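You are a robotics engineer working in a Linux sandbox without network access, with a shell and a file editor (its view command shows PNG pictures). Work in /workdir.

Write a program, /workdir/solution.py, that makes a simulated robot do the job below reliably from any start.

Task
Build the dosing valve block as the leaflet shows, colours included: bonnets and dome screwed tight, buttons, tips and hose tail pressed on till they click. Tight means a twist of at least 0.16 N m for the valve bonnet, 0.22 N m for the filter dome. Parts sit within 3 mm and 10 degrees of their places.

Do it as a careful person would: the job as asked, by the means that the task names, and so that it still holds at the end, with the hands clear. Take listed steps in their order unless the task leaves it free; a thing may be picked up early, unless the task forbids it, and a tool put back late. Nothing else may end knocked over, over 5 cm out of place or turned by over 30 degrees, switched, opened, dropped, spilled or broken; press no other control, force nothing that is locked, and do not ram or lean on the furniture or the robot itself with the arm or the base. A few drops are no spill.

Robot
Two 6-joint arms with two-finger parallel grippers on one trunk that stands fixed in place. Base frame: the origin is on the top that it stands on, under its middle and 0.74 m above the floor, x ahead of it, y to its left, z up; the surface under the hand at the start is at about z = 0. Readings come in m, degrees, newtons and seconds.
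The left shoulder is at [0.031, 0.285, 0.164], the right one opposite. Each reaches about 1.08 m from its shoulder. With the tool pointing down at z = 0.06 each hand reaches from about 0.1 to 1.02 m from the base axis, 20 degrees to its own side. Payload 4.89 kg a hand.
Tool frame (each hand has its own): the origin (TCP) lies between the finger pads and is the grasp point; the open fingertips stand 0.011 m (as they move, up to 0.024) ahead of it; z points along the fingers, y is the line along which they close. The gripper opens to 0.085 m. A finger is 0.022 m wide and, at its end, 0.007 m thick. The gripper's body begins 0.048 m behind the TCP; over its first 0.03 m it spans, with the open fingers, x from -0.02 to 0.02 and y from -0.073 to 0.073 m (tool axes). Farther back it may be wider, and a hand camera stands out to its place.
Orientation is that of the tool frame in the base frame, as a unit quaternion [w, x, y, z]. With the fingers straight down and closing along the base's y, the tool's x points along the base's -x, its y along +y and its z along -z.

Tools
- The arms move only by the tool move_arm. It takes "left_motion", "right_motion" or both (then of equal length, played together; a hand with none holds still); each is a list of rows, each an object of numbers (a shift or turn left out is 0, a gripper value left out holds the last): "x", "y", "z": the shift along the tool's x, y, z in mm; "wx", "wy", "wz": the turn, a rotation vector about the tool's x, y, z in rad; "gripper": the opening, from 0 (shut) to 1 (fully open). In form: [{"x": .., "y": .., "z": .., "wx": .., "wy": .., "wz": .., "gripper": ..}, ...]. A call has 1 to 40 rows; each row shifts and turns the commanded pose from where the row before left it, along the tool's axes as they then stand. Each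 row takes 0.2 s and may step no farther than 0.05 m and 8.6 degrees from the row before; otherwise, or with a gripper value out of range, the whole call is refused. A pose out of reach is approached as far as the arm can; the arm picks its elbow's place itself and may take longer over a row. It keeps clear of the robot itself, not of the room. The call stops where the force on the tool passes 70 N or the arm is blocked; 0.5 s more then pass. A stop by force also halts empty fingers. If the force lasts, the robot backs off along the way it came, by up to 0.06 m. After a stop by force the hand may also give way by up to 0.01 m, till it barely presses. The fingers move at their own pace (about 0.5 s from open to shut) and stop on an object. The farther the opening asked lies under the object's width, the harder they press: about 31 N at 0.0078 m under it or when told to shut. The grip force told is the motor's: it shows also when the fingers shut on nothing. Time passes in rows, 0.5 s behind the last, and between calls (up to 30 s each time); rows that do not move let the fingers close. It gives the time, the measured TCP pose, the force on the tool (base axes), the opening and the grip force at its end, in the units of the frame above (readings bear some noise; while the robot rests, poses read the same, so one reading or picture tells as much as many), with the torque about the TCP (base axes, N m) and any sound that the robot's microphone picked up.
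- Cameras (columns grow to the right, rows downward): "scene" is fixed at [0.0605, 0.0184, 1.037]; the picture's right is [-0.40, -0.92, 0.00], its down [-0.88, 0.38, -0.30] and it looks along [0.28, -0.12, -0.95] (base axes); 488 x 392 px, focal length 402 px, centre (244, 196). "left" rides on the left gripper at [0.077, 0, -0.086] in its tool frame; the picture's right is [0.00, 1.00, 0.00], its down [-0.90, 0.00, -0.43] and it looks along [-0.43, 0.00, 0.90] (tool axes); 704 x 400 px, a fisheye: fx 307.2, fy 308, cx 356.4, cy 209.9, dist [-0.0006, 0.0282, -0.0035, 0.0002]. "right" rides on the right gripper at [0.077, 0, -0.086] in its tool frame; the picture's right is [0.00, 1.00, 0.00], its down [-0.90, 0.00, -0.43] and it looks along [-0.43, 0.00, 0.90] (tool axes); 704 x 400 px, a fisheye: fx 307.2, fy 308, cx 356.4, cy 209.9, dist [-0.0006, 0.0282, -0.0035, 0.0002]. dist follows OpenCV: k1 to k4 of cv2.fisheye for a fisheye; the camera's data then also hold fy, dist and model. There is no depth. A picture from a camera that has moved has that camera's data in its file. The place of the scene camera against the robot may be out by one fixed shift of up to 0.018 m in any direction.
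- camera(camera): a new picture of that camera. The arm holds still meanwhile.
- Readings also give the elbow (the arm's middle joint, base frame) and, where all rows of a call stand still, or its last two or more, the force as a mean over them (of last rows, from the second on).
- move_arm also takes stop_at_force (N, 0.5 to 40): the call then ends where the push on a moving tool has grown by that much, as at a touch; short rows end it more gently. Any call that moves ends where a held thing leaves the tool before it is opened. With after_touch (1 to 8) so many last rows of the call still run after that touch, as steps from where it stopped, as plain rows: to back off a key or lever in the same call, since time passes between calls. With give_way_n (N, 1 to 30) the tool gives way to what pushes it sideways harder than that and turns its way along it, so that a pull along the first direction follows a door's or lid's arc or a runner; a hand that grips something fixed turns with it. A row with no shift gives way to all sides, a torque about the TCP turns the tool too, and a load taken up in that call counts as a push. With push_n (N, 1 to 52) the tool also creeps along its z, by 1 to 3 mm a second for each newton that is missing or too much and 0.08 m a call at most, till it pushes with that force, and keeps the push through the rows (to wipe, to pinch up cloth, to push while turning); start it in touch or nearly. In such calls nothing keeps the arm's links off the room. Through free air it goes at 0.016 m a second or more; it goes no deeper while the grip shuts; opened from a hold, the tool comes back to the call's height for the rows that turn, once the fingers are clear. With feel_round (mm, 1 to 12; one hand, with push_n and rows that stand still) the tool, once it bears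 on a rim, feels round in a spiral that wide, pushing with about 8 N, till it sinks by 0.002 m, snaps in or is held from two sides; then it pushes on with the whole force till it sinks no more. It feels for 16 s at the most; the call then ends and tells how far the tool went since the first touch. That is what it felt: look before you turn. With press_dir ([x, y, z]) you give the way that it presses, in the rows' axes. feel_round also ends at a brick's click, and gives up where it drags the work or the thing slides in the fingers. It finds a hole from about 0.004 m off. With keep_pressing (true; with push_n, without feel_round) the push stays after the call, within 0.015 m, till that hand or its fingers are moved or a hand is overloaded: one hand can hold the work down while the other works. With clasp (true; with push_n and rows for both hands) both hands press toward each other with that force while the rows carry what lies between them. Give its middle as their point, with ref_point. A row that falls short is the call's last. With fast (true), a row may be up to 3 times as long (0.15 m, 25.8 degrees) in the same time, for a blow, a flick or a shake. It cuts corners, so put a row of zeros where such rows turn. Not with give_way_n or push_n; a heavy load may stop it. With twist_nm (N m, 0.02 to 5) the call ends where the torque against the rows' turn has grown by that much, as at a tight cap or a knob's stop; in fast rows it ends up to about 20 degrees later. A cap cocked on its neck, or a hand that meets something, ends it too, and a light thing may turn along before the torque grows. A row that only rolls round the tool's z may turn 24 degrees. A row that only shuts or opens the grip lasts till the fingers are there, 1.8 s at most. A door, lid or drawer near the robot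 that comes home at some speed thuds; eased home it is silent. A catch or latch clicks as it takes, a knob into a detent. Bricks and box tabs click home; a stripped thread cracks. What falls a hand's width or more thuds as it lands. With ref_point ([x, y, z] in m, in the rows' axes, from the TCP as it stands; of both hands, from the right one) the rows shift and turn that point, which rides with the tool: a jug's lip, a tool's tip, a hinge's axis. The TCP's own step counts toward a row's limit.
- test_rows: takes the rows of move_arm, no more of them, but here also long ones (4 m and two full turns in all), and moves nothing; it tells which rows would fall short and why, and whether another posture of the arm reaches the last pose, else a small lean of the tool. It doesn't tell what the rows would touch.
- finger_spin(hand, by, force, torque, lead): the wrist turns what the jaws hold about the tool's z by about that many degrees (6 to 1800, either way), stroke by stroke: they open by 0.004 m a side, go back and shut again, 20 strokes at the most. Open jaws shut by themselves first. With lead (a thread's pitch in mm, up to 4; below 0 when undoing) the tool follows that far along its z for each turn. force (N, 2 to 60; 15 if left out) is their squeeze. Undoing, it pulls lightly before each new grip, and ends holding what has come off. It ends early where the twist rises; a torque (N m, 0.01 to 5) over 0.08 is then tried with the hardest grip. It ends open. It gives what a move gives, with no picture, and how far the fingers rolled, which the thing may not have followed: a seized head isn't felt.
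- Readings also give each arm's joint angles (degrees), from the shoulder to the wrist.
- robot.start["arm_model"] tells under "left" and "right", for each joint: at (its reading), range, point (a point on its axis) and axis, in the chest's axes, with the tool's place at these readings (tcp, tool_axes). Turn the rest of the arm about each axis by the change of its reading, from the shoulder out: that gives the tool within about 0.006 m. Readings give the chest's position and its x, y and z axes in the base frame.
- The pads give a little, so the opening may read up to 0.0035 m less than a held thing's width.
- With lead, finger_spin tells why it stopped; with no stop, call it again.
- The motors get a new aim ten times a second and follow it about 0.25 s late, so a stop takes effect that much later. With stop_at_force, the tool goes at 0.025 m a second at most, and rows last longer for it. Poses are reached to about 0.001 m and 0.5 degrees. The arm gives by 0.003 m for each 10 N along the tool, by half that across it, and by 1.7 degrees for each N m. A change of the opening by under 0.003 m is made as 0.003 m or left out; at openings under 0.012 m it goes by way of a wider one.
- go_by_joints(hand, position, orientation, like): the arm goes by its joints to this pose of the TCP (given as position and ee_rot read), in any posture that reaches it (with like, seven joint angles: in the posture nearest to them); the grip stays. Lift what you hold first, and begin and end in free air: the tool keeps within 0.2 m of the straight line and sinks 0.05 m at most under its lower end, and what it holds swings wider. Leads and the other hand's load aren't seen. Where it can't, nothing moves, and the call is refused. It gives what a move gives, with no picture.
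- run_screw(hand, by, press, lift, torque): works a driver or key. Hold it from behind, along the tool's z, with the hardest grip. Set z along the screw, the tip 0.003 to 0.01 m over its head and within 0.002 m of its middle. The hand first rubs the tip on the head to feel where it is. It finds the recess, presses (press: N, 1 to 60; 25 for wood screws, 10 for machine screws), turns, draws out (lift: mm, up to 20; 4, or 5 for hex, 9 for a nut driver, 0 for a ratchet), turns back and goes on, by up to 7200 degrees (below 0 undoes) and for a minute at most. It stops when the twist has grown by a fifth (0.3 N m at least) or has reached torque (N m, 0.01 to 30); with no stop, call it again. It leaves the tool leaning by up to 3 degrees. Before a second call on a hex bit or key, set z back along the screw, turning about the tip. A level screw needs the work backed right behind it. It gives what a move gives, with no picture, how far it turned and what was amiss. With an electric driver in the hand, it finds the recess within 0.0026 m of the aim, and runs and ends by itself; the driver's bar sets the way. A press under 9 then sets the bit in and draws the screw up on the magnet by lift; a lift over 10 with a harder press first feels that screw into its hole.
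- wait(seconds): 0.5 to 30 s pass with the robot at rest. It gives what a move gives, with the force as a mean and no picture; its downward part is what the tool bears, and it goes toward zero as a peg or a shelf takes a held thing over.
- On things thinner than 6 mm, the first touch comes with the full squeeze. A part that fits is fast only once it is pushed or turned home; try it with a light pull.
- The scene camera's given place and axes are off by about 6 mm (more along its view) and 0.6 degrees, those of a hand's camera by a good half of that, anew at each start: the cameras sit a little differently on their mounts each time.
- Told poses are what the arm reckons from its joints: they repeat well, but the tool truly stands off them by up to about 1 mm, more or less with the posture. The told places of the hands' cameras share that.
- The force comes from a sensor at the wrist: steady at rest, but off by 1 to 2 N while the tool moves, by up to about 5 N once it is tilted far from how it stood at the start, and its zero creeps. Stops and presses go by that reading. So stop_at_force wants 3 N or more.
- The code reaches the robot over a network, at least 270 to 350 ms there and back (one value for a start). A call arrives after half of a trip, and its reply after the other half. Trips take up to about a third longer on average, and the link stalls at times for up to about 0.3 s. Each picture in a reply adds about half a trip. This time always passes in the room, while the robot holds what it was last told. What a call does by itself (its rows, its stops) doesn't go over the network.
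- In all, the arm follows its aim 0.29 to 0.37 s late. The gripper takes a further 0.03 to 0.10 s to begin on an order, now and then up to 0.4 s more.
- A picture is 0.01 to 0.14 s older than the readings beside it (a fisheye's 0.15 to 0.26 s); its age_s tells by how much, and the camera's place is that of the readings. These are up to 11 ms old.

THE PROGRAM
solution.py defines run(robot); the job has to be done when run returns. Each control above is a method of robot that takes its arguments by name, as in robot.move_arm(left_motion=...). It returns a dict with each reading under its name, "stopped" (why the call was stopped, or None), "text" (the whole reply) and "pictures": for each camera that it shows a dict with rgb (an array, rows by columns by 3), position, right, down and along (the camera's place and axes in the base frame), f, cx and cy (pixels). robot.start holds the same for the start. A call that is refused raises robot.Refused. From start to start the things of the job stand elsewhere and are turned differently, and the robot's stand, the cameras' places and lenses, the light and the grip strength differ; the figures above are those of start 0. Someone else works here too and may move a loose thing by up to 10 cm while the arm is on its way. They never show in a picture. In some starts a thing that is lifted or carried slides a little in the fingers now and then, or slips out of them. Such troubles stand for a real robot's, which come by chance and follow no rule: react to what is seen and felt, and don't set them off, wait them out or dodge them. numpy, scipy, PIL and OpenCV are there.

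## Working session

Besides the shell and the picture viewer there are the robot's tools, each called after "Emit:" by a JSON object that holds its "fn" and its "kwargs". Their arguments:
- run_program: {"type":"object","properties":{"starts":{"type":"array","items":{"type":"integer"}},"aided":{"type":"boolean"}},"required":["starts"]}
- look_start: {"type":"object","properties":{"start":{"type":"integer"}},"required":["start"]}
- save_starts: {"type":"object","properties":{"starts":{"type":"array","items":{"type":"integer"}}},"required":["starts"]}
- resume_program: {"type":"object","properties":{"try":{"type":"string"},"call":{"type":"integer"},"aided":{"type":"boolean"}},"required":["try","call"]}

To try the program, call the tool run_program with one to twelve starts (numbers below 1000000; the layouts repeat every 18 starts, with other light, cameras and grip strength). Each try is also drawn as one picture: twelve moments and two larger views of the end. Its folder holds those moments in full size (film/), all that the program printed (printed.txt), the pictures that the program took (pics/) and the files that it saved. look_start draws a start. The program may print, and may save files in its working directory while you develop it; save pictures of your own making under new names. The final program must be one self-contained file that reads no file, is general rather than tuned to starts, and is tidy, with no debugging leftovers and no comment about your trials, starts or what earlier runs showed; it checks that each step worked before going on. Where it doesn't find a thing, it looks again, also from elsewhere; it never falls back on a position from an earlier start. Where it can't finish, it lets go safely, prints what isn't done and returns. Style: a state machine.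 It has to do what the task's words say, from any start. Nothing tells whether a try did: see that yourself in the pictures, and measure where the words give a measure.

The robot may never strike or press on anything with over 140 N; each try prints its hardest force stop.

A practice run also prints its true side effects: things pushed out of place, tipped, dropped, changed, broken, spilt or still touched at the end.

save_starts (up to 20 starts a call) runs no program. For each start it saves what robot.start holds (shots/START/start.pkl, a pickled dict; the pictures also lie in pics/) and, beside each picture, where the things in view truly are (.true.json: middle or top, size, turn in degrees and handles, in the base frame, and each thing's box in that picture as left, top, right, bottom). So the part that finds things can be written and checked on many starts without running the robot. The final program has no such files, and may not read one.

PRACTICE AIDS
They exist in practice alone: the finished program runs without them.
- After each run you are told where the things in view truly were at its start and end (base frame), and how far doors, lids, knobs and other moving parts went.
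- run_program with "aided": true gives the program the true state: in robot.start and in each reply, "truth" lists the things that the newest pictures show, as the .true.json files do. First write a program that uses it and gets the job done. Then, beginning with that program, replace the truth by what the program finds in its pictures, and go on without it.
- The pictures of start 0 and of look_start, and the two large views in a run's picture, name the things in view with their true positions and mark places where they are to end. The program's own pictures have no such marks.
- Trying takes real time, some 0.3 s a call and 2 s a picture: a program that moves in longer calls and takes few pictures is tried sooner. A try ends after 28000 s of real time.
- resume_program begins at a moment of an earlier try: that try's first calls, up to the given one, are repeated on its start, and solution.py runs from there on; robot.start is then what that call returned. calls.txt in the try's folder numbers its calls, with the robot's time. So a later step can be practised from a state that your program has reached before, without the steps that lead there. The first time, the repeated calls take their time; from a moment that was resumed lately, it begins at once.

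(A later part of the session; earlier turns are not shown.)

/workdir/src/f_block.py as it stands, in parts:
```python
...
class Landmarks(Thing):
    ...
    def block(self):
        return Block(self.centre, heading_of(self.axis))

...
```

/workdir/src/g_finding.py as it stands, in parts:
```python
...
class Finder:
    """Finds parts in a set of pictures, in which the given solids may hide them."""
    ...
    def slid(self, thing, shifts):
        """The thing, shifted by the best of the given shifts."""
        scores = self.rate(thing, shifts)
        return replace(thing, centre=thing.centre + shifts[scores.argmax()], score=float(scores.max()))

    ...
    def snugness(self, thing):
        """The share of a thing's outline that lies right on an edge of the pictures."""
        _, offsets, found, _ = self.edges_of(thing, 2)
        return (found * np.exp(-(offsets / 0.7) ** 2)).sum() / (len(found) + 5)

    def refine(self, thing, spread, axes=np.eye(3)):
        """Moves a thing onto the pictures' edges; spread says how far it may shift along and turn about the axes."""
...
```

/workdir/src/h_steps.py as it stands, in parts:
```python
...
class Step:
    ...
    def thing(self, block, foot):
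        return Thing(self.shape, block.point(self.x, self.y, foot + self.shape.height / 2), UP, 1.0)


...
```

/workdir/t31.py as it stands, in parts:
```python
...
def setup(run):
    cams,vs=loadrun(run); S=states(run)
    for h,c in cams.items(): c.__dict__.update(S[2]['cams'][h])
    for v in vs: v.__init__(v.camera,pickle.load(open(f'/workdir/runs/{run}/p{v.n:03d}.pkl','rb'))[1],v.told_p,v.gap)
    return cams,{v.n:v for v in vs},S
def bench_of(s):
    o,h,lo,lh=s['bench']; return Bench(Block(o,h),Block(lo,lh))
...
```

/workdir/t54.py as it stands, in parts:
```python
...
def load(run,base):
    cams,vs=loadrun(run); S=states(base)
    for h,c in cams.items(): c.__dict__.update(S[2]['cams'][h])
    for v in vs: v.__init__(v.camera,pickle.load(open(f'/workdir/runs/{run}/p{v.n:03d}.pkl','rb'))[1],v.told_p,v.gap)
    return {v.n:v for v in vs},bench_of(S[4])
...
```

```bash
cd /workdir && cat src/a_geometry.py src/b_robot.py
```

```text
"""Builds the dosing valve block of the leaflet with a two-armed robot.

Lengths are in millimetres and angles in degrees unless a name says otherwise.
The hand cameras are calibrated on the block and on the fingers, every part is
found by matching its turned outline to the pictures, and a state machine
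(class Job) picks, checks, fits and fastens the parts in the leaflet's order.
"""
import heapq
import re
from collections import Counter
from dataclasses import dataclass, replace
from functools import lru_cache
from itertools import islice, product

import cv2
import numpy as np
from scipy import ndimage

UP = np.array([0.0, 0.0, 1.0])


# ---------------------------------------------------------------- geometry

def unit(v):
    v = np.asarray(v, float)
    return v / (np.linalg.norm(v, axis=-1, keepdims=True) + 1e-12)


def rotation(vector_deg):
    return cv2.Rodrigues(np.radians(np.asarray(vector_deg, float)))[0]


def rotation_vector(matrix):
    return np.degrees(cv2.Rodrigues(matrix)[0].ravel())


def about_z(angle):
    c, s = np.cos(np.radians(angle)), np.sin(np.radians(angle))
    return np.array([[c, -s, 0], [s, c, 0], [0, 0, 1]])


def about_y(angle):
    c, s = np.cos(np.radians(angle)), np.sin(np.radians(angle))
    return np.array([[c, 0, s], [0, 1, 0], [-s, 0, c]])


def level(heading):
    """The horizontal unit vector with this heading."""
    return about_z(heading)[:, 0]


def heading_of(v):
    return float(np.degrees(np.arctan2(v[1], v[0])))


def wrap(angle):
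    return (angle + 180) % 360 - 180


def angle_between(a, b):
    return float(np.degrees(np.arccos(np.clip(unit(a) @ unit(b), -1, 1))))


def from_quaternion(q):
    w, x, y, z = unit(q)
    skew = np.array([[0, -z, y], [z, 0, -x], [-y, x, 0]])
    return np.eye(3) + 2 * w * skew + 2 * skew @ skew


@dataclass(frozen=True)
class Pose:
    """A tool pose whose closing axis is level.

    At heading 0 and tilt 0 the fingers point down and the camera looks ahead;
    a positive tilt raises the camera and leans the hand toward its heading.
    """
    p: np.ndarray
    heading: float = 0.0
    tilt: float = 0.0

    @property
    def R(self):
        return about_z(self.heading) @ np.diag([-1.0, 1.0, -1.0]) @ about_y(self.tilt)

    def shifted(self, shift):
        return replace(self, p=self.p + shift)

    def at_height(self, z):
        return replace(self, p=np.array([self.p[0], self.p[1], z]))

    def turn_to(self, other):
        return float(np.hypot(other.heading - self.heading, other.tilt - self.tilt))

    def toward(self, other, share):
        return Pose(self.p + share * (other.p - self.p),
                    self.heading + share * (other.heading - self.heading),
                    self.tilt + share * (other.tilt - self.tilt))


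@dataclass
class Box:
    centre: np.ndarray
    R: np.ndarray
    half: np.ndarray

    def distance(self, points):
        over = np.abs((points - self.centre) @ self.R) - self.half
        return np.linalg.norm(np.maximum(over, 0), axis=-1) + np.minimum(over.max(axis=-1), 0)


@dataclass
class Post:
    """An upright cylinder that reaches down to the table."""
    top: np.ndarray
    radius: float

    def distance(self, points):
        d = points - self.top
        return corner_distance(np.hypot(d[..., 0], d[..., 1]) - self.radius, d[..., 2])


def corner_distance(a, b):
    """The distance from a corner, given those from its two faces; negative inside."""
    return np.hypot(np.maximum(a, 0), np.maximum(b, 0)) + np.minimum(np.maximum(a, b), 0)


def ray_hits_box(origin, rays, low, high):
    """Which of the segments origin .. origin + ray cross an axis-parallel box."""
    rays = np.where(np.abs(rays) < 1e-9, 1e-9, rays)
    a, b = (np.asarray(low) - origin) / rays, (np.asarray(high) - origin) / rays
    enter, leave = np.minimum(a, b).max(axis=-1), np.maximum(a, b).min(axis=-1)
    return (enter < np.minimum(leave, 1)) & (leave > 0)


# ---------------------------------------------------------------- the robot

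FULL_GAP = 85.0
SHOULDER = np.array([60.0, -420.0, 164.0])      # the right one; the left is its mirror image
UPPER_ARM, FOREARM, SIDESTEP, WRIST, HAND = 425.0, 392.0, 133.5, 100.0, 242.0
ROW_STEP, ROW_TURN = 45.0, 7.8
THREAD_LEAD = 1.5
GIVE = 0.07             # how far the hand slips outward for each newton that it pushes down with


def fingertip(gap):
    """How far the fingertips stand ahead of the TCP at this opening."""
    return float(np.sqrt(57.0 ** 2 - (gap / 2 - 5.8) ** 2) - 32.9)


def arm_balls(side, pose):
    """Balls (x, y, z, radius) that cover an arm from wrist to shoulder; None if it can't get to this tool pose."""
    mirror = np.array([1.0, -side, 1.0])
    x, _, z = pose.R.T * mirror
    cuff = pose.p * mirror - HAND * z
    offset = cuff - SHOULDER
    span = np.hypot(offset[0], offset[1])
    if span < SIDESTEP + 35:
        return None
    pan = heading_of(offset) - np.degrees(np.arcsin(SIDESTEP / span))
    out, across = level(pan), level(pan + 90)
    link = unit(np.cross(z, across))
    knuckle = cuff - WRIST * link
    ahead, rise = (knuckle - SHOULDER) @ out, knuckle[2] - SHOULDER[2]
    bend = np.arccos(np.clip((ahead ** 2 + rise ** 2 - UPPER_ARM ** 2 - FOREARM ** 2)
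                             / (2 * UPPER_ARM * FOREARM), -1, 1))
    lift = np.arctan2(rise, ahead) + np.arctan2(FOREARM * np.sin(bend), UPPER_ARM + FOREARM * np.cos(bend))
    flex = 90 + np.degrees(bend - lift + np.arctan2(link[2], link @ out))
    roll = pan + side * pose.heading
    roll += wrap(np.degrees(np.arctan2(-x @ np.cross(z, link), -x @ link)) - roll)
    if not (18 < np.degrees(bend) < 158.5 and -55 < flex < 262 and abs(roll) < 168
            and abs(z @ across) < 0.94 and -56 < pan < 75):
        return None
    elbow = SHOULDER + UPPER_ARM * (np.cos(lift) * out + np.sin(lift) * UP)
    joint = knuckle - 127 * across
    limbs = [(cuff + 15 * link, knuckle - 15 * link, 50, 4), (knuckle, joint - 15 * across, 50, 4),
             (joint, elbow, 50, 8), (elbow + 138 * across, SHOULDER + 138 * across, 62, 10),
             (SHOULDER + 92 * across, SHOULDER, 62, 3)]
    return np.vstack([np.column_stack([np.linspace(a, b, n) * mirror, np.full(n, r)])
                      for a, b, r, n in limbs])


def lattice(xs, ys, zs, radius):
    grid = np.stack(np.meshgrid(xs, ys, zs, [radius]), axis=-1)
    return grid.reshape(-1, 4).astype(float)


HAND_BODY = np.vstack([
    lattice([-12, 0, 12], [-18, 0, 18], [-57], 9),
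    lattice([-10, 10], [-56, -36, -12, 12, 36, 56], [-68, -86], 13),
    lattice([0], [0], [-112, -135], 42),
    lattice([0], [0], [-160, -185, -210, -242], 45),
    lattice([-46], [-18, 0, 18], [-102, -120], 14),
    lattice([52, 70], [0], [-102], 14),
    lattice([77, 90], [-7, 7], [-92, -106], 12)])


@lru_cache(maxsize=200)
def finger_balls(gap):
    """Balls that cover both fingers, in the tool frame."""
    g, t = gap / 2, fingertip(gap)
    one = np.vstack([
        lattice([-11, 11], [g, g + 7], [t], 0),
        lattice([-9, -4.5, 0, 4.5, 9], [g + 2, g + 5.5], [t - 2], 2),
        lattice([-8, -3, 3, 8], [g + 3, g + 11], t - np.array([7, 12, 18, 24, 30]), 3.2),
        lattice([-8, 0, 8], [g + 8, g + 21], [t - 38, t - 47], 7),
        lattice([-8, 8], [0.6 * g + 36], [t - 62], 10)])
    return np.vstack([one, one * [1, -1, 1, 1]])


def carried(balls, pose):
    """Tool-frame balls in the base frame."""
    return np.column_stack([balls[:, :3] @ pose.R.T + pose.p, balls[:, 3]])


def gap_between(balls, others):
    return float((np.linalg.norm(balls[:, None, :3] - others[:, :3], axis=-1) - balls[:, 3:] - others[:, 3]).min())


def eased(start, end, step=ROW_STEP):
    """Poses from start to end, close enough for one row each and slowing toward the end."""
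    rows = max(np.linalg.norm(end.p - start.p) / step, start.turn_to(end) / ROW_TURN)
    if rows < 1e-4:
        return []
    n = int(np.ceil(rows))
    return [start.toward(end, k / n) for k in [*range(1, n), n - 0.4, n - 0.1, n]]


def opening(gap):
    return {"gripper": float(np.clip(gap / FULL_GAP, 0, 1))}


class Arm:
    """Moves one arm, and keeps track of the pose that its motors aim at."""

    def __init__(self, robot, name):
        self.robot, self.name = robot, name
        self.side = 1 if name == "left" else -1
        self.rest = Pose(np.array([480.0, 500 * self.side, 360]), 25 * self.side)
        self.clicks = 0
        self.barred = []        # poses that the robot says it can't reach
        self.read(robot.start)
        self.camera = Camera(robot.start["pictures"][name], self.told_p, self.R)
        self.adopt()

    def read(self, reply):
        def value(key):
            return np.array(reply[f"{self.name}_{key}"], float)
        self.told_p, self.R = 1000 * value("position"), from_quaternion(value("ee_rot"))
        self.gap, self.pan = 1000 * float(value("finger_gap")), float(value("joint angles")[0])
        self.stopped, self.text = reply.get("stopped") or "", reply.get("text", "")
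        self.clicks += any(sound in self.text.partition("heard")[2] for sound in ("snap", "click"))

    @property
    def p(self):
        return self.told_p + self.camera.offset

    @property
    def parked(self):
        return bool(np.linalg.norm(self.pose.p - self.rest.p) < 20)

    def adopt(self):
        """Takes the measured pose as the aim, after the robot has steered by itself."""
        self.aim_p, self.aim_R = self.p, self.R
        heading = wrap(heading_of(self.R[:, 1]) - 90 + self.side * self.pan) - self.side * self.pan
        lean = -self.R[:, 2]
        self.pose = Pose(self.p, heading, float(np.degrees(np.arctan2(lean @ level(heading), lean[2]))))

    def row(self, shift):
        return dict(zip("xyz", map(float, self.R.T @ shift)))

    def rows_to(self, poses):
        rows, p, R = [], self.aim_p, self.aim_R
        for pose in poses:
            values = [*R.T @ (pose.p - p), *np.radians(rotation_vector(R.T @ pose.R))]
            rows.append(dict(zip(("x", "y", "z", "wx", "wy", "wz"), map(float, values))))
            p, R = pose.p, pose.R
        return rows

    def reaches(self, *stops):
        """Asks the robot whether it can go through the given poses, and bars those that it can't."""
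        poses = [a.toward(b, share) for a, b in zip((self.pose, *stops), stops)
                 for share in np.linspace(0, 1, 2 + int(a.turn_to(b) / 45))[1:]][:40]
        try:
            text = self.robot.test_rows(**{f"{self.name}_motion": self.rows_to(poses)})["text"]
        except self.robot.Refused:
            return True
        short = re.findall(r"\d+", text.partition("fall short:")[2].partition("(")[0])
        self.barred += [poses[int(row) - 1] for row in short]
        return not short

    def bars(self, pose):
        return any(np.linalg.norm(bar.p - pose.p) + 2 * bar.turn_to(pose) < 18 for bar in self.barred)

    def play(self, rows, **options):
        self.read(self.robot.move_arm(**{f"{self.name}_motion": rows}, **options))

    def move(self, *stops, gap=None, step=ROW_STEP, **options):
        """Goes through the given poses; tells whether it got to the last one."""
        poses = [pose for a, b in zip((self.pose, *stops), stops) for pose in eased(a, b, step)]
        poses = poses or [self.pose]
        if angle_between(self.aim_R[:, 1], self.pose.R[:, 1]) > 0.7:
            poses.insert(0, self.pose)
        for first in range(0, len(poses), 40):
            rows = self.rows_to(poses[first:first + 40])
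            if gap is not None:
                rows[0].update(opening(gap))
            self.pose = poses[first:first + 40][-1]
            self.aim_p, self.aim_R = self.pose.p, self.pose.R
            self.play(rows, **options)
            miss, twist = self.p - self.aim_p, rotation_vector(self.aim_R.T @ self.R)
            if self.stopped or np.linalg.norm(miss) > 8 or np.linalg.norm(twist) > 4:
                self.adopt()
                return False
        self.aim_p = self.aim_p + miss * (0.9 if np.linalg.norm(miss) > 1.2 else 0.5)
        self.aim_R = self.aim_R @ rotation(twist * (0.9 if np.linalg.norm(twist) > 0.7 else 0.4))
        return True

    def feel(self, *stops, force=4.5, step=4.5):
        """Goes through the given poses until the push has grown by this force; tells whether it never did."""
        return self.move(*stops, step=step, stop_at_force=force)

    def hit(self, pose):
        """Comes down on a pose again and again, until it stands closer to it than the arm usually gets."""
        for _ in range(8):
            if np.linalg.norm((self.p - pose.p)[:2]) < 0.35:
                break
            self.move(pose.shifted(2.5 * UP), pose)

    def rise(self, by):
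        return self.move(self.pose.shifted(by * UP), step=15)

    def bear_down(self, force, rows, **options):
        if abs(self.pose.tilt) > 5:
            options["press_dir"] = [float(c) for c in self.R.T @ -UP]
        self.play(rows, push_n=force, **options)
        self.adopt()

    def push(self, force, wiggle=0.0):
        """Pushes straight down in spite of the arm's give, and circles meanwhile if a radius is given."""
        give = GIVE * force * level(-self.side * self.pan)
        radii = [0, 0, 0, 0.5, *[1] * 12, 0.5, 0, 0] if wiggle else [0] * 8
        path = [wiggle * radius * level(45 * k) - give * min(1, (k + 1) / 3) for k, radius in enumerate(radii)]
        self.bear_down(force, [self.row(shift) for shift in np.diff([0 * UP, *path], axis=0)])

    def drag(self, shift):
        """Moves slowly sideways while pressing lightly."""
        rows = min(int(np.linalg.norm(shift) / 0.4) + 1, 34)
        self.bear_down(4, [{}] * 2 + [self.row(shift / rows)] * rows + [{}] * 3)

    def feel_round(self):
        self.bear_down(9, [{}] * 8, feel_round=3)

    def spin(self, by, torque):
        lead = THREAD_LEAD if by > 0 else -THREAD_LEAD
        self.read(self.robot.finger_spin(hand=self.name, by=by, force=25, torque=torque, lead=lead))
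        self.adopt()

    def grip(self, gap):
        self.play([opening(gap), {}])

    def look(self):
        picture = self.robot.camera(camera=self.name)["pictures"][self.name]
        return View(self.camera, picture, self.told_p, self.gap)
```

```bash
cd /workdir && cat src/g_finding.py; cat t56.py; cat t31.py
```

```text
# ---------------------------------------------------------------- finding the parts

SURE, LIKELY, DOUBTFUL = 0.8, 0.5, 0.3      # scores of a match
LYING = {"stem": (98, 70), "nozzle": (90, 78), "hose tail": (90, 104), "gasket": ()}
RAISED = {"gasket": (0, 7), "tip": (0, 2)}       # by their stands
REVERSIBLE = ("spring", "gasket")


def resting(shape, point, axis):
    """The shape with this axis, lying or standing on the given point."""
    r, z = shape.corners.T
    drop = (r * np.hypot(axis[0], axis[1]) - (z - shape.height / 2) * axis[2]).max()
    return Thing(shape, point + drop * UP, axis)


def axes_at(leans, apart):
    return [about_z(heading) @ about_y(lean)[:, 2] for lean in leans for heading in range(0, 360, apart)]


def lying_axes(shape):
    """The ways in which a shape can lie: on its head, level, or with one end of it on the ground."""
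    return [-UP, *axes_at(LYING.get(shape.name, (90,)), 15)]


def disc(radius, step):
    points = lattice(*[np.arange(-radius, radius + 0.1, step)] * 2, [0], 0)[:, :3]
    return points[np.linalg.norm(points, axis=1) <= radius]


def beats(match, other):
    """Whether one of two matches of the same part is the better. The clear dome can pass for a bonnet."""
    if match.shape is DOME and other.shape is BONNET:
        return match.score > DOUBTFUL and np.linalg.norm(match.centre - other.centre) < 8
    return other.shape is match.shape and match.score >= other.score and match.overlaps(other)


class Finder:
    """Finds parts in a set of pictures, in which the given solids may hide them."""

    def __init__(self, bench, views, screens=()):
        self.bench, self.views, self.screens = bench, views, screens

    def shown(self, view, points):
        shown = view.sees(points) & self.bench.in_sight(view.eye, points)
        if self.screens and shown.any():
            rays = unit(view.eye - points)
            for screen in self.screens:
                ahead = ((screen.centre - points) * rays).sum(axis=1, keepdims=True)
                near = np.linalg.norm(points + np.maximum(ahead, 0) * rays - screen.centre, axis=1) < screen.shape.reach
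                along = np.maximum(ahead[near] + screen.shape.reach * np.linspace(-1, 1, 25), 1.5)
                walk = points[near, None] + along[..., None] * rays[near, None]
                shown[near] &= screen.distance(walk).min(axis=1) > -0.2
        return shown

    def around(self, point):
        """A finder with the three pictures that show a point best."""
        points = point + np.vstack([12 * np.eye(3), -12 * np.eye(3)[:2]])
        views = [view for view in self.views if (view.sees(points) & self.bench.in_sight(view.eye, points)).mean() > 0.6]
        return Finder(self.bench, sorted(views, key=lambda view: np.linalg.norm(view.eye - point))[:3], self.screens)

    def rate(self, thing, shifts):
        """How well the pictures bear out a thing's outline and paints, for each shifted copy of it."""
        total, weights = np.zeros(len(shifts)), 0.0
        for view in self.views:
            edges, tangents, faces, paints = thing.seen_from(view.eye)
            on_edge, on_face = np.split(self.shown(view, np.vstack([edges, faces])), [len(edges)])
            if on_edge.sum() < 8 or not on_face.any():
                continue
            thin = max(1, on_edge.sum() // 45) if len(shifts) > 1 else 1
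            outline = view.support(edges[on_edge][::thin], tangents[on_edge][::thin], shifts)
            pixels, paints = view.project(faces[on_face][::thin] + shifts[:, None]), paints[on_face][::thin]
            colour = sum(view.read(paint, pixels[:, paints == paint]).sum(axis=1) for paint in set(paints)) / len(paints)
            total += on_edge.mean() * outline * ramp(colour, 0.25, 0.9)
            weights += on_edge.mean()
        return total / max(weights, 0.5 * len(self.views), 0.5) / thing.shape.par

    def slid(self, thing, shifts):
        """The thing, shifted by the best of the given shifts."""
        scores = self.rate(thing, shifts)
        return replace(thing, centre=thing.centre + shifts[scores.argmax()], score=float(scores.max()))

    def edges_of(self, thing, reach):
        """For each piece of a thing's outline in each picture: where it is, and what View.find_edges tells."""
        pieces = [(np.zeros((0, 3)), np.zeros(0), np.zeros(0, bool), np.zeros((0, 3)))]
        for view in self.views:
            edges, tangents, _, _ = thing.seen_from(view.eye)
            seen = self.shown(view, edges)
            if seen.any():
                pieces.append((edges[seen], *view.find_edges(edges[seen], tangents[seen], reach)))
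        return [np.concatenate(column) for column in zip(*pieces)]

    def snugness(self, thing):
        """The share of a thing's outline that lies right on an edge of the pictures."""
        _, offsets, found, _ = self.edges_of(thing, 2)
        return (found * np.exp(-(offsets / 0.7) ** 2)).sum() / (len(found) + 5)

    def refine(self, thing, spread, axes=np.eye(3)):
        """Moves a thing onto the pictures' edges; spread says how far it may shift along and turn about the axes."""
        strayed = np.zeros(6)
        for reach in (4, 3, 2, 2):
            points, offsets, found, slopes = self.edges_of(thing, reach)
            slopes = np.hstack([slopes @ axes, np.radians(np.cross(points - thing.centre, slopes)) @ axes])
            # The errors along an outline hang together, so a picture counts as a few readings only.
            trust = min(1, np.sqrt((20 * len(self.views) + 1) / (found.sum() + 1)))
            step = robust_step(slopes[found], offsets[found], max(0.5, reach / 4), trust * np.array(spread), strayed)
            strayed += step
            thing = replace(thing, centre=thing.centre + axes @ step[:3], axis=rotation(axes @ step[3:]) @ thing.axis)
        return self.slid(thing, np.zeros((1, 3)))

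    def settle(self, thing):
        """Refines a guess; a thing stands straight unless leaning fits it clearly better."""
        free = self.refine(thing, [6, 6, 2, 10, 10, 10])
        if abs(free.axis[2]) < 0.98:
            return free
        straight = self.refine(replace(free, axis=np.sign(free.axis[2]) * UP), [6, 6, 1, 0.01, 0.01, 0.01])
        return free if free.score > straight.score + 0.06 else straight

    def search(self, shape, point, axes, radius, tries=3):
        """The best match of a shape near a point, resting with one of the given axes; None if there is none."""
        finder = self.around(point)
        if not finder.views:
            return None
        shifts = disc(radius, np.linalg.norm(finder.views[0].eye - point) / 125)
        grounds = self.bench.ground(point + shifts)
        guesses = [finder.slid(resting(shape, np.append(point[:2], ground + raised), axis), shifts[grounds == ground])
                   for ground, axis in product(set(grounds), axes)
                   for raised in (RAISED.get(shape.name, (0,)) if axis[2] > 0.9 else (0,))]
        guesses = sorted(guesses, key=lambda guess: -guess.score)[:tries]
        return max((finder.settle(guess) for guess in guesses if guess.score > 0.25),
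                   key=lambda match: match.score, default=None)

    def tidied(self, thing):
        """The thing, no lower than the ground lets it be, and right side up if that is all the same."""
        if thing.shape.name in REVERSIBLE and thing.lean > 90:
            thing = thing.flipped()
        lowest = resting(thing.shape, np.append(thing.centre[:2], self.bench.ground(thing.centre)), thing.axis).centre
        return replace(thing, centre=lowest) if 0 < lowest[2] - thing.centre[2] < 3 else thing

    def examine(self, shape, point, radius):
        """The best match of a shape that rests near a point in any way, with its two ends told apart."""
        match = self.search(shape, point, [UP, *lying_axes(shape), *axes_at((35, 72), 20)], radius, tries=6)
        if match and shape.name not in REVERSIBLE:
            ways = [match]
            for _ in range(3):
                ways.append(self.settle(self.slid(ways[-1].flipped(), np.outer(np.arange(-4, 4.1, 0.5), match.axis))))
            match = max(ways, key=lambda way: self.snugness(way) + way.score - 0.3 * (way.lean > 130))
        return match and self.tidied(match)

    def follow(self, thing):
        """Where a resting thing is now, if it has moved by a few millimetres at most."""
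        spread = [2, 2, 0.3, 0.01, 0.01, 0.01 if thing.lean < 1 else 5]
        return max((self.refine(start, spread) for start in (thing, self.slid(thing, disc(6, 0.8)))),
                   key=lambda match: match.score - 0.03 * np.linalg.norm(match.centre - thing.centre))

    def in_hand(self, thing, tool_R, was_up):
        """Where a held thing sits between the pads: about as it was taken, or where it has slid down to.

        was_up is the direction that pointed up when it was taken.
        """
        swing = 0.01 if thing.shape is SPRING else 1        # its coils would pass for the ends of a leaning spring
        shifts = np.vstack([np.outer(np.arange(-14, 5, 0.8), unit(up)) for up in (UP, UP + was_up, was_up)])
        turned = [replace(thing, axis=rotation(angle * swing * tool_R[:, 1]) @ thing.axis) for angle in range(-24, 25, 6)]
        swung = max((self.slid(guess, shifts) for guess in turned), key=lambda guess: guess.score)
        matches = [(self.refine(thing, [1, 0.3, 0.5, 0.5, swing, 0.5], tool_R), 0),
                   (self.refine(self.slid(thing, shifts), [1, 0.3, 1, 0.5, swing, 0.5], tool_R), 0.25),
                   (self.refine(swung, [2, 0.3, 2, 0.5, 6 * swing, 0.5], tool_R), 0.6)]
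        return max(matches, key=lambda match: match[0].score + 2 * self.snugness(match[0]) - match[1])[0]

    def in_place(self, step):
        """The part of a step as it sits in or over its place; None if it isn't there."""
        rises = np.arange(-2, step.rim - step.home + 2, 0.5)
        home = step.thing(self.bench.block, step.home)
        seen = self.refine(self.slid(home, np.outer(rises, UP)), [0.3, 0.6, 3, 3, 3, 0.01])
        if step.shape is GASKET:
            seen = max(seen, *self.askew(home, step.rim), key=lambda match: match.score + self.snugness(match))
        return seen if seen.score > DOUBTFUL else None

    def askew(self, ring, rim):
        """Matches of a ring that hangs on the rim of its boss, with its low side swung out."""
        out, rise = (a.ravel() for a in np.mgrid[0:14:1.5, rim - 9:rim + 2:1.5])
        guesses = [self.slid(replace(ring, axis=axis), np.outer(out, level(heading_of(axis))) + np.outer(rise, UP))
                   for axis in axes_at((10, 20, 30, 40), 15)]
        return [self.refine(guess, [2, 2, 2, 6, 6, 6]) for guess in sorted(guesses, key=lambda guess: -guess.score)[:4]]

    def block_now(self):
        """The block as the pictures show it, if they bear that out; else as it was known."""
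        block = self.bench.block
        marks = self.refine(Landmarks(LANDMARKS[0][0], block.origin, block.R[:, 0]), [1, 1, 0.01, 0.01, 0.01, 0.2])
        return marks.block if self.snugness(marks) > 0.4 else block

    def survey(self, wanted, known):
        """Finds as many of each shape as wanted, keeping off the things already known."""
        plan = Plan(self.views, lambda points: self.bench.ground(points) + 11, self.bench.in_sight)
        free, clutter = self.bench.open_ground(plan.points), plan.clutter()
        matches = []
        for upright, shape in product((True, False), sorted(wanted, key=lambda shape: shape.paint in GREYS)):
            likely = cv2.GaussianBlur(plan.paint(shape.paint), (0, 0), shape.radius / 2 / plan.STEP)
            if shape.paint in GREYS:
                likely = clutter * (0.7 + likely) * (upright | (self.bench.stands.away > 6))
                for thing in known + [match for match in matches if match.score > SURE]:
                    likely *= thing.distance(plan.points) > 8
            radius = max(14, (0.7 if shape.paint in GREYS else 0.4) * shape.height)
            for spot in plan.peaks(likely * free, 0.06, 0.7 * shape.radius + 10, 50 if upright else 20):
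                sure = [match for match in matches if match.score > SURE]
                if not upright and sum(match.shape is shape for match in sure) >= wanted[shape]:
                    break
                if any(thing.distance(spot) < (8 if thing.shape is shape else 0) for thing in known + sure):
                    continue
                match = self.search(shape, spot, [UP] if upright else lying_axes(shape), radius)
                if match and self.bench.open_ground(match.centre) and not any(map(match.overlaps, known)):
                    matches = [other for other in matches if not beats(match, other)]
                    matches += [] if any(beats(other, match) for other in matches) else [match]
        found = []
        for match in sorted(matches, key=self.promise, reverse=True):
            if (match.score > DOUBTFUL and not any(map(match.overlaps, found))
                    and sum(thing.shape is match.shape for thing in found) < wanted[match.shape]):
                found.append(match)
        return [self.tidied(match) for match in found]

    def promise(self, match):
        """A match's score, less for what is rare: a part on its head, or on the block."""
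        on_block = self.bench.ground(match.centre) > self.bench.table + MAT_HEIGHT + 1
        return match.score * (1 - match.lean / 500) * (0.6 if on_block else 1)
from t31 import *
exec(open('snap.py').read())
def P(p): return '%s h%.0f t%.0f'%(np.round(p.p),p.heading,p.tilt)
def jobat(run,state,prog,k=0):
    s=[s for s in states(run) if s['state']==state and s['progress']==prog][k]; print('calls',s['calls'],'pic',s['pic']); return thaw(s['job'])
if __name__=='__main__':
    job=jobat('015_start49','plan',17,1); pl=job.planner(); th=job.part; print(job.bench.block,[P(b) for a in job.arms for b in a.barred])
    ch=pl.choices(th)
    gs=list(islice(pl.grasps(th,ch,lambda g:0.5*abs(g.pose.tilt)),200)); print(len(ch),len(gs),sorted({(g.arm.name,round(g.pose.heading),g.pose.tilt,g.by_the_ends) for g in gs}))
    print([s.round() for s in islice(pl.free_spots(gs[0].pose.p),12)])
    for pose,rested in islice(pl.ways_down(gs[0],False),30):
        g=pl.plan(rested,job.step,0); print(P(pose),rested.axis.round(2),g and (g.arm.name,P(g.pose)))
from lib import *
def states(run):
    f=open(f'/workdir/runs/{run}/states.pk','rb'); out=[]
    while True:
        try: out.append(pickle.load(f))
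        except EOFError: return out
def setup(run):
    cams,vs=loadrun(run); S=states(run)
    for h,c in cams.items(): c.__dict__.update(S[2]['cams'][h])
    for v in vs: v.__init__(v.camera,pickle.load(open(f'/workdir/runs/{run}/p{v.n:03d}.pkl','rb'))[1],v.told_p,v.gap)
    return cams,{v.n:v for v in vs},S
def bench_of(s):
    o,h,lo,lh=s['bench']; return Bench(Block(o,h),Block(lo,lh))
if __name__=='__main__':
  for run in sys.argv[1:]:
    cams,V,S=setup(run)
    for s in S:
        if s['state']=='check':
            b=bench_of(s); k=s['progress']; v=V[s['pic']+1]
            for kk in [k]+[j for j in range(k+1,18) if STEPS[j].place==STEPS[k].place][:1]:
                F=Finder(b,[v],[t.thing(b.block,t.home) for t in STEPS[:kk] if STEPS.index(t)<=k]+b.block.marks); st=STEPS[kk]
                r=F.slid(st.thing(b.block,st.home),np.outer(np.arange(-2,st.rim-st.home+2,.5),UP)); r=F.refine(r,[.3,.6,3,3,3,.01])
                print('   ABSENT' if kk>k else '',st,(r.centre-st.thing(b.block,st.home).centre).round(1),'l%.1f s%.2f snug %.2f'%(r.lean,r.score,F.snugness(r)),end='')
            print()
```

```bash
cd /workdir && export OMP_NUM_THREADS=1 OPENBLAS_NUM_THREADS=1 && rm -f aims.pk && cat > t58.py <<'EOF'
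from t31 import *
import glob
rows=[]
for run in sys.argv[1:]:
    try: cams,V,S=setup(run)
    except Exception as e: print(run,e); continue
    for i,s in enumerate(S):
        if s['state']=='check':
            b=bench_of(s); k=s['progress']
            if s['pic']+1 not in V: continue
            v=V[s['pic']+1]
            ok = i+1<len(S) and S[i+1]['progress']>k
            for kk in [k]+[j for j in range(k+1,18) if STEPS[j].place==STEPS[k].place][:1]:
                F=Finder(b,[v],[t.thing(b.block,t.home) for t in STEPS[:kk] if STEPS.index(t)<=k]+b.block.marks); st=STEPS[kk]
                r=F.slid(st.thing(b.block,st.home),np.outer(np.arange(-2,st.rim-st.home+2,.5),UP)); r=F.refine(r,[.3,.6,3,3,3,.01])
                rows.append((run,kk,kk>k,ok,(r.centre-st.thing(b.block,st.home).centre)[2],r.lean,r.score,F.snugness(r)))
    del V
pickle.dump(rows,open('o58_%s.pk'%sys.argv[1],'wb'))
EOF
(python t58.py 015_start36 015_start38 015_start40 015_start41 015_start42 015_start43 &
python t58.py 015_start44 015_start45 015_start46 015_start47 015_start49 015_start50 ; wait)
cat > t59.py <<'EOF'
from lib import *
import glob
rows=sum((pickle.load(open(f,'rb')) for f in glob.glob('o58_*.pk')),[])
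for k,st in enumerate(STEPS):
    pres=[r for r in rows if r[1]==k and not r[2] and r[3]]; ab=[r for r in rows if r[1]==k and r[2]]; bad=[r for r in rows if r[1]==k and not r[2] and not r[3]]
    print('%-22s'%st,'ok', ' '.join('%.2f'%x for x in sorted(r[6] for r in pres)[:4]),'| snug',' '.join('%.2f'%x for x in sorted(r[7] for r in pres)[:3]),'| dz %.1f..%.1f'%(min(r[4] for r in pres),max(r[4] for r in pres)),'| absent',' '.join('%.2f'%x for x in sorted((r[6] for r in ab),reverse=True)[:3]),'| notok',' '.join('%s:%.1f/%.0f/%.2f'%(r[0][-2:],r[4],r[5],r[6]) for r in bad))
EOF
python t59.py
```

```text
gasket (left)          ok 1.12 1.14 1.15 1.16 | snug 0.54 0.55 0.55 | dz -0.4..0.6 | absent  | notok 50:5.9/1/0.81 50:5.7/1/0.81 50:2.9/0/0.26 50:2.5/0/0.82 36:2.8/1/0.83 36:4.1/1/0.85 36:3.0/1/0.67 36:2.2/1/0.44
seat (middle)          ok 1.07 1.07 1.08 1.09 | snug 0.53 0.53 0.62 | dz -0.7..0.3 | absent  | notok 
seat (right)           ok 1.02 1.06 1.06 1.07 | snug 0.54 0.58 0.59 | dz -0.5..0.3 | absent  | notok 44:2.1/1/0.76 44:2.0/2/0.78 44:2.1/1/0.73 44:1.9/2/0.76 44:2.4/2/0.76 44:3.5/0/0.56 44:2.2/1/0.68
filter (left)          ok 0.93 0.95 0.96 0.97 | snug 0.65 0.67 0.68 | dz 0.1..0.5 | absent 0.06 0.04 0.03 | notok 
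blue stem (middle)     ok 1.07 1.12 1.14 1.15 | snug 0.57 0.57 0.60 | dz -0.2..0.6 | absent 0.03 0.00 0.00 | notok 
red stem (right)       ok 1.13 1.13 1.13 1.14 | snug 0.58 0.61 0.61 | dz -0.2..0.4 | absent 0.00 0.00 0.00 | notok 
spring (middle)        ok 0.60 0.75 0.81 0.84 | snug 0.38 0.39 0.41 | dz -0.8..0.6 | absent 0.18 0.06 0.04 | notok 
spring (right)         ok 0.62 0.64 0.65 0.67 | snug 0.45 0.46 0.46 | dz -0.4..1.1 | absent 0.20 0.12 0.07 | notok 
dome (left)            ok 0.45 0.46 0.47 0.57 | snug 0.27 0.31 0.33 | dz -1.9..5.4 | absent 0.11 0.08 0.07 | notok 44:5.8/0/0.42 40:2.0/2/0.53
bonnet (middle)        ok 0.79 0.80 0.84 0.90 | snug 0.48 0.49 0.50 | dz 0.1..0.8 | absent 0.23 0.16 0.14 | notok 
bonnet (right)         ok 0.98 1.03 1.05 1.07 | snug 0.56 0.61 0.63 | dz -0.6..0.7 | absent 0.17 0.14 0.12 | notok 
blue button (middle)   ok 1.16 1.19 1.21 1.22 | snug 0.52 0.53 0.58 | dz -0.4..0.7 | absent 0.00 0.00 0.00 | notok 
red button (right)     ok 1.12 1.13 1.14 1.18 | snug 0.51 0.51 0.51 | dz -0.3..0.8 | absent 0.00 0.00 0.00 | notok 
white nozzle (middle)  ok 0.86 1.08 1.11 1.14 | snug 0.66 0.67 0.69 | dz -0.3..0.3 | absent  | notok 
black nozzle (right)   ok 1.04 1.10 1.11 1.11 | snug 0.59 0.60 0.66 | dz -0.5..0.3 | absent  | notok 
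hose tail (left)       ok 1.23 1.25 1.26 1.26 | snug 0.49 0.50 0.50 | dz 0.1..1.0 | absent  | notok 
yellow tip (middle)    ok 1.23 1.28 1.32 1.34 | snug 0.51 0.52 0.53 | dz -0.9..0.1 | absent 0.00 0.00 0.00 | notok 
purple tip (right)     ok 1.00 1.06 1.09 1.10 | snug 0.42 0.44 0.45 | dz -1.8..-0.4 | absent 0.00 0.00 0.00 | notok 
```

```bash
cd /workdir && export OMP_NUM_THREADS=1 OPENBLAS_NUM_THREADS=1 && cat lq.py | head -30; python sm.py 015_start44 015_start40 015_start41 015_start43; grep -n "^\[\|state" runs/015_start44/printed.txt | head -5; head -c 1500 runs/015_start44/printed.txt
```

```text
"""compact call log: lq.py RUN 'start regex' N [skip regex]"""
import sys,re
L=open(f'/workdir/runs/{sys.argv[1]}/log.txt').read().split('\n'); i=next(k for k,l in enumerate(L) if re.search(sys.argv[2],l)); n=0
for l in L[i:]:
    if 'block_now' in l or len(sys.argv)>4 and re.search(sys.argv[4],l): continue
    for a,b in(('head pan.*',''),('stopped in row (\\d+) \\(\\w+ hand\\):','r\\1'),('move_a ',''),('Tz [-0-9.]*',''),("\\{'stop_at_force': ([\\d.]+)\\}",'f\\1'),(' \\d+/\\d+s',''),(", 'press_dir': \\[.*?\\]",''),(" \\{'(insert|setback|press|check|search).*",''),('cpu\\S+',''),(' +',' '),('\\[ ','[')): l=re.sub(a,b,l)
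    print(l[:210]); n+=1
    if n>=int(sys.argv[3]): break
===== 015_start44
#92 seat (right) : PLAN left [254.7 214.4 41.3] h0 t0.0 open 34 > [374.9 -84.8 87.8] h0 t0.0 APPR follow [254.4 215.1 16.4] l0.0 h-35 s1.28 d[-0.3 0.7 -0.] snug 0.71 PICK CARR AIM in_hand seat d[-0.2 0 0.] turn[0 0.1 -0.] s0.95 snug 0.51 INSE CHEC at [0 0.1 2.1] lean 1.4 s0.76 snug 0.36 CHEC at [-0.1 0.1 2.1] lean 7.6 s0.95 snug 0.39 PRES CHEC at [-0.2 0 2.1] lean 8.1 s0.93 snug 0.41 PRES CHEC at [-0.2 0.1 2.] lean 8.0 s0.97 snug 0.40 PRES CHEC at [-0.2 0.1 2.3] lean 7.3 s0.90 snug 0.37 PLAN left [374.4 -84.6 87.5] h-60 t0.0 open 34 > [376.8 -85.2 87.7] h0 t4.7 APPR follow [374. -84.8 62.7] l7.3 h171 s1.16 d[-0.9 -0.1 -0.] snug 0.37 PICK CARR AIM in_hand seat d[0.5 0 0.] turn[0 0 -0.] s0.62 snug 0.26 INSE CHEC at [-0.1 0 3.6] lean 1.4 s0.56 snug 0.26 PLAN left [375. -84.8 88.9] h75 t0.0 open 34 > [375.2 -84.7 87.8] h0 t0.0 APPR follow [373.6 -85.9 64.] l1.4 h166 s0.89 d[-1.5 -1. -0.] snug 0.31 PICK CARR AIM in_hand seat d[0.2 0.1 -0.] turn[0 -0.1 -0.] s0.32 snug 0.28 INSE <feel_r> CHEC at [-0.2 0.1 2.6] lean 4.8 s0.74 snug 0.30 PLAN right [374.6 -84.8 87.9] h60 t0.0 open 34 > [376.1 -84.6 87.7] h0 t2.8 APPR follow [373.4 -85.3 63.] l4.8 h-175 s0.93 d[-1.5 -0.5 -0.] snug 0.29 PICK CARR AIM in_hand seat d[0.4 0.1 0.] turn[0 -0.1 0.] s0.55 snug 0.33 INSE <feel_r> CHEC at [0.2 -0.4 -0.3] lean 1.5 s1.12 snug 0.57
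#345 dome (left) : INSP examine [385.1 355.1 37.4] l0.0 h139 s1.29 snug 0.53 n2 PLAN left [385.1 355.1 62.9] h0 t0.0 open 51 > [375.1 95. 109.9] h0 t0.0 APPR follow [384.8 354.9 37.4] l0.0 h167 s1.47 d[-0.2 -0.1 -0.] snug 0.66 PICK CARR AIM in_hand dome d[0 0 0.1] turn[0 -0.4 -0.] s1.29 snug 0.56 INSE SCRE CHEC at [0 0.4 5.8] lean 0.4 s0.42 snug 0.34 CHEC at [0.1 0.5 -1.1] lean 0.6 s0.68 snug 0.47
===== 015_start40
#220 dome (left) : INSP examine [434.9 355. 36.9] l0.0 h144 s1.18 snug 0.49 n2 PLAN left [434.9 355. 62.4] h0 t0.0 open 51 > [424.5 95.2 109.4] h0 t0.0 APPR follow [434.7 355.1 36.9] l0.0 h175 s0.00 d[-0.2 0.1 -0.] snug 0.60 PICK CARR AIM in_hand dome d[-0.1 0.1 0.1] turn[0.1 -0.3 0.] s0.98 snug 0.52 INSE SCRE CHEC at [0 0.3 2.] lean 1.7 s0.53 snug 0.25 CHEC at [-0.1 0.5 -0.3] lean 0.8 s0.54 snug 0.38
#283 bonnet (right) : INSP examine [393.7 448.6 27.] l71.0 h140 s0.38 snug 0.11 n2 CHOO SEAR survey white bonnet [380.4 450.3 25.9] l0.0 h68 s0.51 cpu2.0 CHOO INSP examine [389.8 464.9 27.8] l76.3 h-117 s0.41 snug 0.20 n2 CHOO SEAR survey white bonnet [528.4 324.1 27.1] l3.8 h68 s0.49 CHOO SEAR survey yellow tip [254.4 144.8 24.9] l0.0 h102 s1.43 red button [274.4 -295.3 17.6] l0.0 h69 s1.36 blue button [274.2 305.2 17.2] l0.0 h77 s1.35 brass hose tail [254.3 65.1 33.2] l0.0 h128 s1.25 white nozzle [425.3 229. 26.4] l0.0 h171 s1.24 black nozzle [384.6 -205.8 26.7] l3.5 h100 s0.99 purple tip [226.9 -210.1 16.3] l90.2 h-119 s0.94 white bonnet [378. 442.1 27.] l3.4 h-111 s0.65 cpu17.4 CHOO INSP examine [379.4 456.4 32.5] l33.3 h140 s0.44 snug 0.20 n2 CHOO SEAR survey white bonnet [5.7 304.4 26.5] l15.6 h63 s0.48 CHOO SEAR survey red button [274.2 -294.9 17.6] l0.0 h-170 s1.37 yellow tip [254.5 145.3 25.6] l0.0 h15 s1.34 blue button [274.3 305.1 17.3] l0.0 h106 s1.33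 white nozzle [425.8 229.1 26.4] l0.0 h68 s1.24 brass hose tail [254.3 64.9 33.] l0.0 h47 s1.14 black nozzle [384.4 -205.1 26.4] l0.0 h146 s1.06 purple tip [226.8 -210 16.7] l89.8 h-119 s0.83 white bonnet [551.9 308.7 20.4] l88.2 h-78 s0.70 cpu17.2 CHOO INSP examine [553. 309.3 19.9] l90.6 h-77 s0.98 snug 0.41 n3 cpu2.5 PLAN left [557.4 290.2 33.] h-77 t30.0 open 51 > [467. 356.8 54.4] h-60 t-60.6 STAGED APPR follow [553.4 309.5 19.8] l90.6 h-77 s1.03 d[0.4 0.2 -0.] snug 0.51 PICK CARR AIM in_hand bonnet d[-0.3 0 0.1] turn[0 -0.2 0.] s0.58 snug 0.35 SET_ INSP examine [475.1 344.2 35.] l0.0 h155 s1.00 snug 0.54 n2 PLAN left [475.1 344.2 62.4] h0 t0.0 open 51 > [424.3 -84.8 106.3] h0 t0.0 APPR follow [475.3 344. 35.] l0.0 h172 s1.09 d[0.2 -0.2 0.] snug 0.61 PICK CARR AIM in_hand bonnet d[0 0 -0.] turn[-0.1 -0.2 -0.] s1.02 snug 0.55 INSE SCRE CHEC at [0 -0.1 -0.4] lean 0.3 s1.07 snug 0.66
===== 015_start41
#92 seat (right) : PLAN left [305.7 115.5 41.3] h0 t0.0 open 34 > [424.8 -184.9 87.8] h0 t0.0 APPR follow [305.3 115.5 16.4] l0.0 h119 s1.29 d[-0.4 0 -0.] snug 0.75 PICK INSP examine None CHOO SEAR survey green seat [346.3 163.9 16.4] l0.0 h-102 s1.29 CHOO PLAN left [346.3 163.9 41.3] h15 t0.0 open 34 > [424.8 -184.9 87.8] h0 t0.0 APPR follow [346.5 164. 16.5] l0.0 h-9 s1.29 d[0.2 0.1 0.] snug 0.75 PICK CARR AIM in_hand seat d[0.1 0 0.1] turn[0 0 0.] s0.90 snug 0.44 INSE CHEC at [0 -0.1 0.3] lean 1.5 s1.12 snug 0.65
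#214 spring (right) : INSP examine CHOO SEAR survey steel spring [497.9 84.5 20.2] l6.5 h127 s0.50 cpu2.9 CHOO SEAR survey blue button [275.5 205.5 17.2] l0.0 h129 s1.35 red button [274.9 -394.9 17.4] l0.0 h22 s1.34 yellow tip [255.3 45.3 25.4] l0.0 h-15 s1.29 white nozzle [419.7 206.1 26.9] l0.0 h-144 s1.28 white bonnet [365.1 -394.8 35.4] l0.0 h43 s1.24 black nozzle [385.1 -304.7 26.9] l0.0 h-175 s1.14 black dome [436. 255. 37.7] l0.7 h-86 s1.06 purple tip [178.5 -137.7 7.3] l91.1 h-132 s0.84 brass hose tail [254.9 -34.3 33.8] l0.0 h-136 s0.62 white bonnet [553.4 173.8 20.6] l91.2 h-125 s0.74 steel spring [429.7 214.5 20.3] l8.1 h159 s0.49 cpu22.1 CHOO INSP examine [422.1 226.3 22.8] l34.5 h-24 s0.05 snug 0.22 n2 CHOO SEAR survey steel spring [497.2 84. 20.2] l7.1 h157 s0.50 cpu2.8 CHOO SEAR survey red button [274.9 -395.2 17.1] l0.0 h39 s1.34 blue button [275.6 205.2 17.] l0.0 h-82 s1.33 yellow tip [255.4 45.2 25.7] l0.0 h-93 s1.32 white bonnet [365.2 -394.9 35.4] l0.0 h148 s1.31 white nozzle [420 206.3 26.9] l0.0 h56 s1.26 black nozzle [385.3 -304.8 26.9] l0.0 h-95 s1.05 brass hose tail [255.2 -34.3 33.3] l0.0 h26 s0.98 black dome [435.8 255.3 34.4] l0.8 h-157 s0.89 steel spring [429.1 188. 17.7] l85.4 h-145 s0.71 white bonnet [554.1 173.6 20.4] l89.5 h56 s0.63 purple tip [179. -137.7 7.6] l84.2 h-128 s0.61 cpu16.7 CHOO INSP examine CHOO SEAR survey steel spring [497.9 81. 19.7] l2.1 h149 s0.64 CHOO INSP examine [497. 83.3 20.1] l4.4 h136 s0.94 snug 0.54 n2 cpu3.0 PLAN left [496.8 83.4 42.2] h0 t0.0 open 26 > [426. -184.7 120.5] h0 t3.2 APPR follow [497. 82.6 20.1] l4.4 h137 s0.51 d[0 -0.7 -0.] snug 0.37 PICK CARR AIM in_hand spring d[-0.1 0.1 -0.] turn[0 0 -0.] s0.94 snug 0.52 INSE CHEC at [0 0.2 0.3] lean 0.4 s0.64 snug 0.50
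===== 015_start43
#150 red stem (right) : PLAN right [414.8 -305.2 79.6] h0 t0.0 open 20 > [374.9 -185.4 121.6] h0 t0.0 APPR follow [415. -305.1 44.5] l0.0 h-147 s1.18 d[0.2 0.2 -0.] snug 0.64 PICK CARR <the held thing left the tool > LOST SEAR survey red stem [393.8 -246.9 25.9] l71.1 h108 s0.66 cpu18.1 CHOO INSP examine [392.9 -245.8 28.7] l67.4 h111 s0.90 snug 0.39 n3 cpu3.4 PLAN right [394.9 -250.9 50.2] h-69 t40.0 open 20 > [263.4 -292.7 40.3] h-60 t17.4 STAGED cpu2.6 APPR follow [392.6 -246.1 28.7] l67.4 h114 s0.97 d[-0.3 -0.3 0.] snug 0.49 PICK CARR AIM in_hand stem d[-0.8 -0.2 0.3] turn[0 6.2 0.] s0.99 snug 0.63 SET_ INSP examine [262.6 -293.7 17.4] l98.4 h124 s1.10 snug 0.55 n3 cpu2.2 PLAN right [245.1 -267.7 29.9] h124 t65.0 open 20 > [358. -185.4 115.7] h0 t-33.4 APPR follow [262.6 -293.3 17.4] l98.4 h124 s1.15 d[0 0.4 -0.] snug 0.68 PICK CARR AIM in_hand stem d[0.7 -0.1 0.1] turn[0.1 -0.2 -0.] s1.01 snug 0.52 INSE CHEC at [0 -0.1 0.4] lean 0.3 s1.13 snug 0.67
#239 spring (right) : INSP examine [325.8 136.8 20.8] l29.8 h-141 s0.05 snug 0.28 n2 CHOO SEAR survey steel spring [413.2 -373.9 19.8] l0.0 h-34 s1.09 CHOO PLAN right [413.2 -373.9 41.9] h15 t0.0 open 26 > [375. -185.1 119.6] h0 t-0.0 APPR follow [414.4 -375. 19.8] l0.0 h108 s1.33 d[1.2 -1.1 -0.] snug 0.37 PICK CARR AIM in_hand spring d[-0.4 -0.1 -0.] turn[0 0 0.] s1.21 snug 0.36 INSE CHEC at [0 -0.4 1.] lean 0.8 s0.89 snug 0.46
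#499 yellow tip (middle) : PLAN right [204.8 44.6 47.3] h0 t0.0 open 25 > [321.8 -95.2 94.4] h0 t-0.0 APPR follow [204.7 44.7 25.4] l0.0 h64 s1.58 d[0 0.1 0.] snug 0.52 PICK CARR <the held thing left the tool > LOST SEAR survey yellow tip [204.9 44.4 24.5] l0.0 h90 s1.45 CHOO PLAN right [204.9 44.4 46.4] h-30 t0.0 open 25 > [321.8 -95.2 94.4] h0 t0.0 APPR follow [205. 44.7 24.5] l0.0 h7 s1.59 d[0.1 0.4 0.] snug 0.47 PICK CARR AIM in_hand tip d[-0.6 -0.1 -0.1] turn[0 0.1 0.] s0.99 snug 0.51 INSE CHEC at [0 0.5 -0.] lean 0.5 s1.32 snug 0.53
#537 purple tip (right) : INSP examine [130.9 -119.8 6.9] l91.1 h112 s1.38 snug 0.63 n3 cpu3.0 PLAN NO PLAN cpu2.2 SHOV INSP examine [114.5 -107.3 6.8] l90.1 h94 s1.41 snug 0.61 n3 cpu4.7 PLAN right [114.7 -109.9 27.4] h-86 t0.0 open 25 > [174. -118.6 35.8] h-90 t0.1 STAGED APPR follow [114.5 -107.7 6.8] l90.1 h94 s1.38 d[-0.1 -0.5 0.] snug 0.56 PICK CARR AIM in_hand tip d[-0.4 -0.1 -0.1] turn[0 0 -0.] s0.85 snug 0.51 SET_ INSP examine [174.3 -116.7 16.] l89.6 h90 s1.32 snug 0.62 n3 cpu4.7 PLAN right [174.3 -102.5 32.3] h90 t55.0 open 25 > [306.6 -181.1 86.8] h-15 t-34.6 APPR follow [174.5 -116.9 16.] l89.6 h90 s1.10 d[0.1 -0.2 0.] snug 0.59 PICK CARR AIM in_hand tip d[-0.2 0 -0.] turn[0 -0.1 -0.] s1.02 snug 0.46 INSE PRES CHEC at [0 0.1 -1.6] lean 1.2 s1.06 snug 0.50
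done 18 t1456 cpu45 2:check 2:check 2:check 2:check 2:check 2:check 2:check 8:check
```

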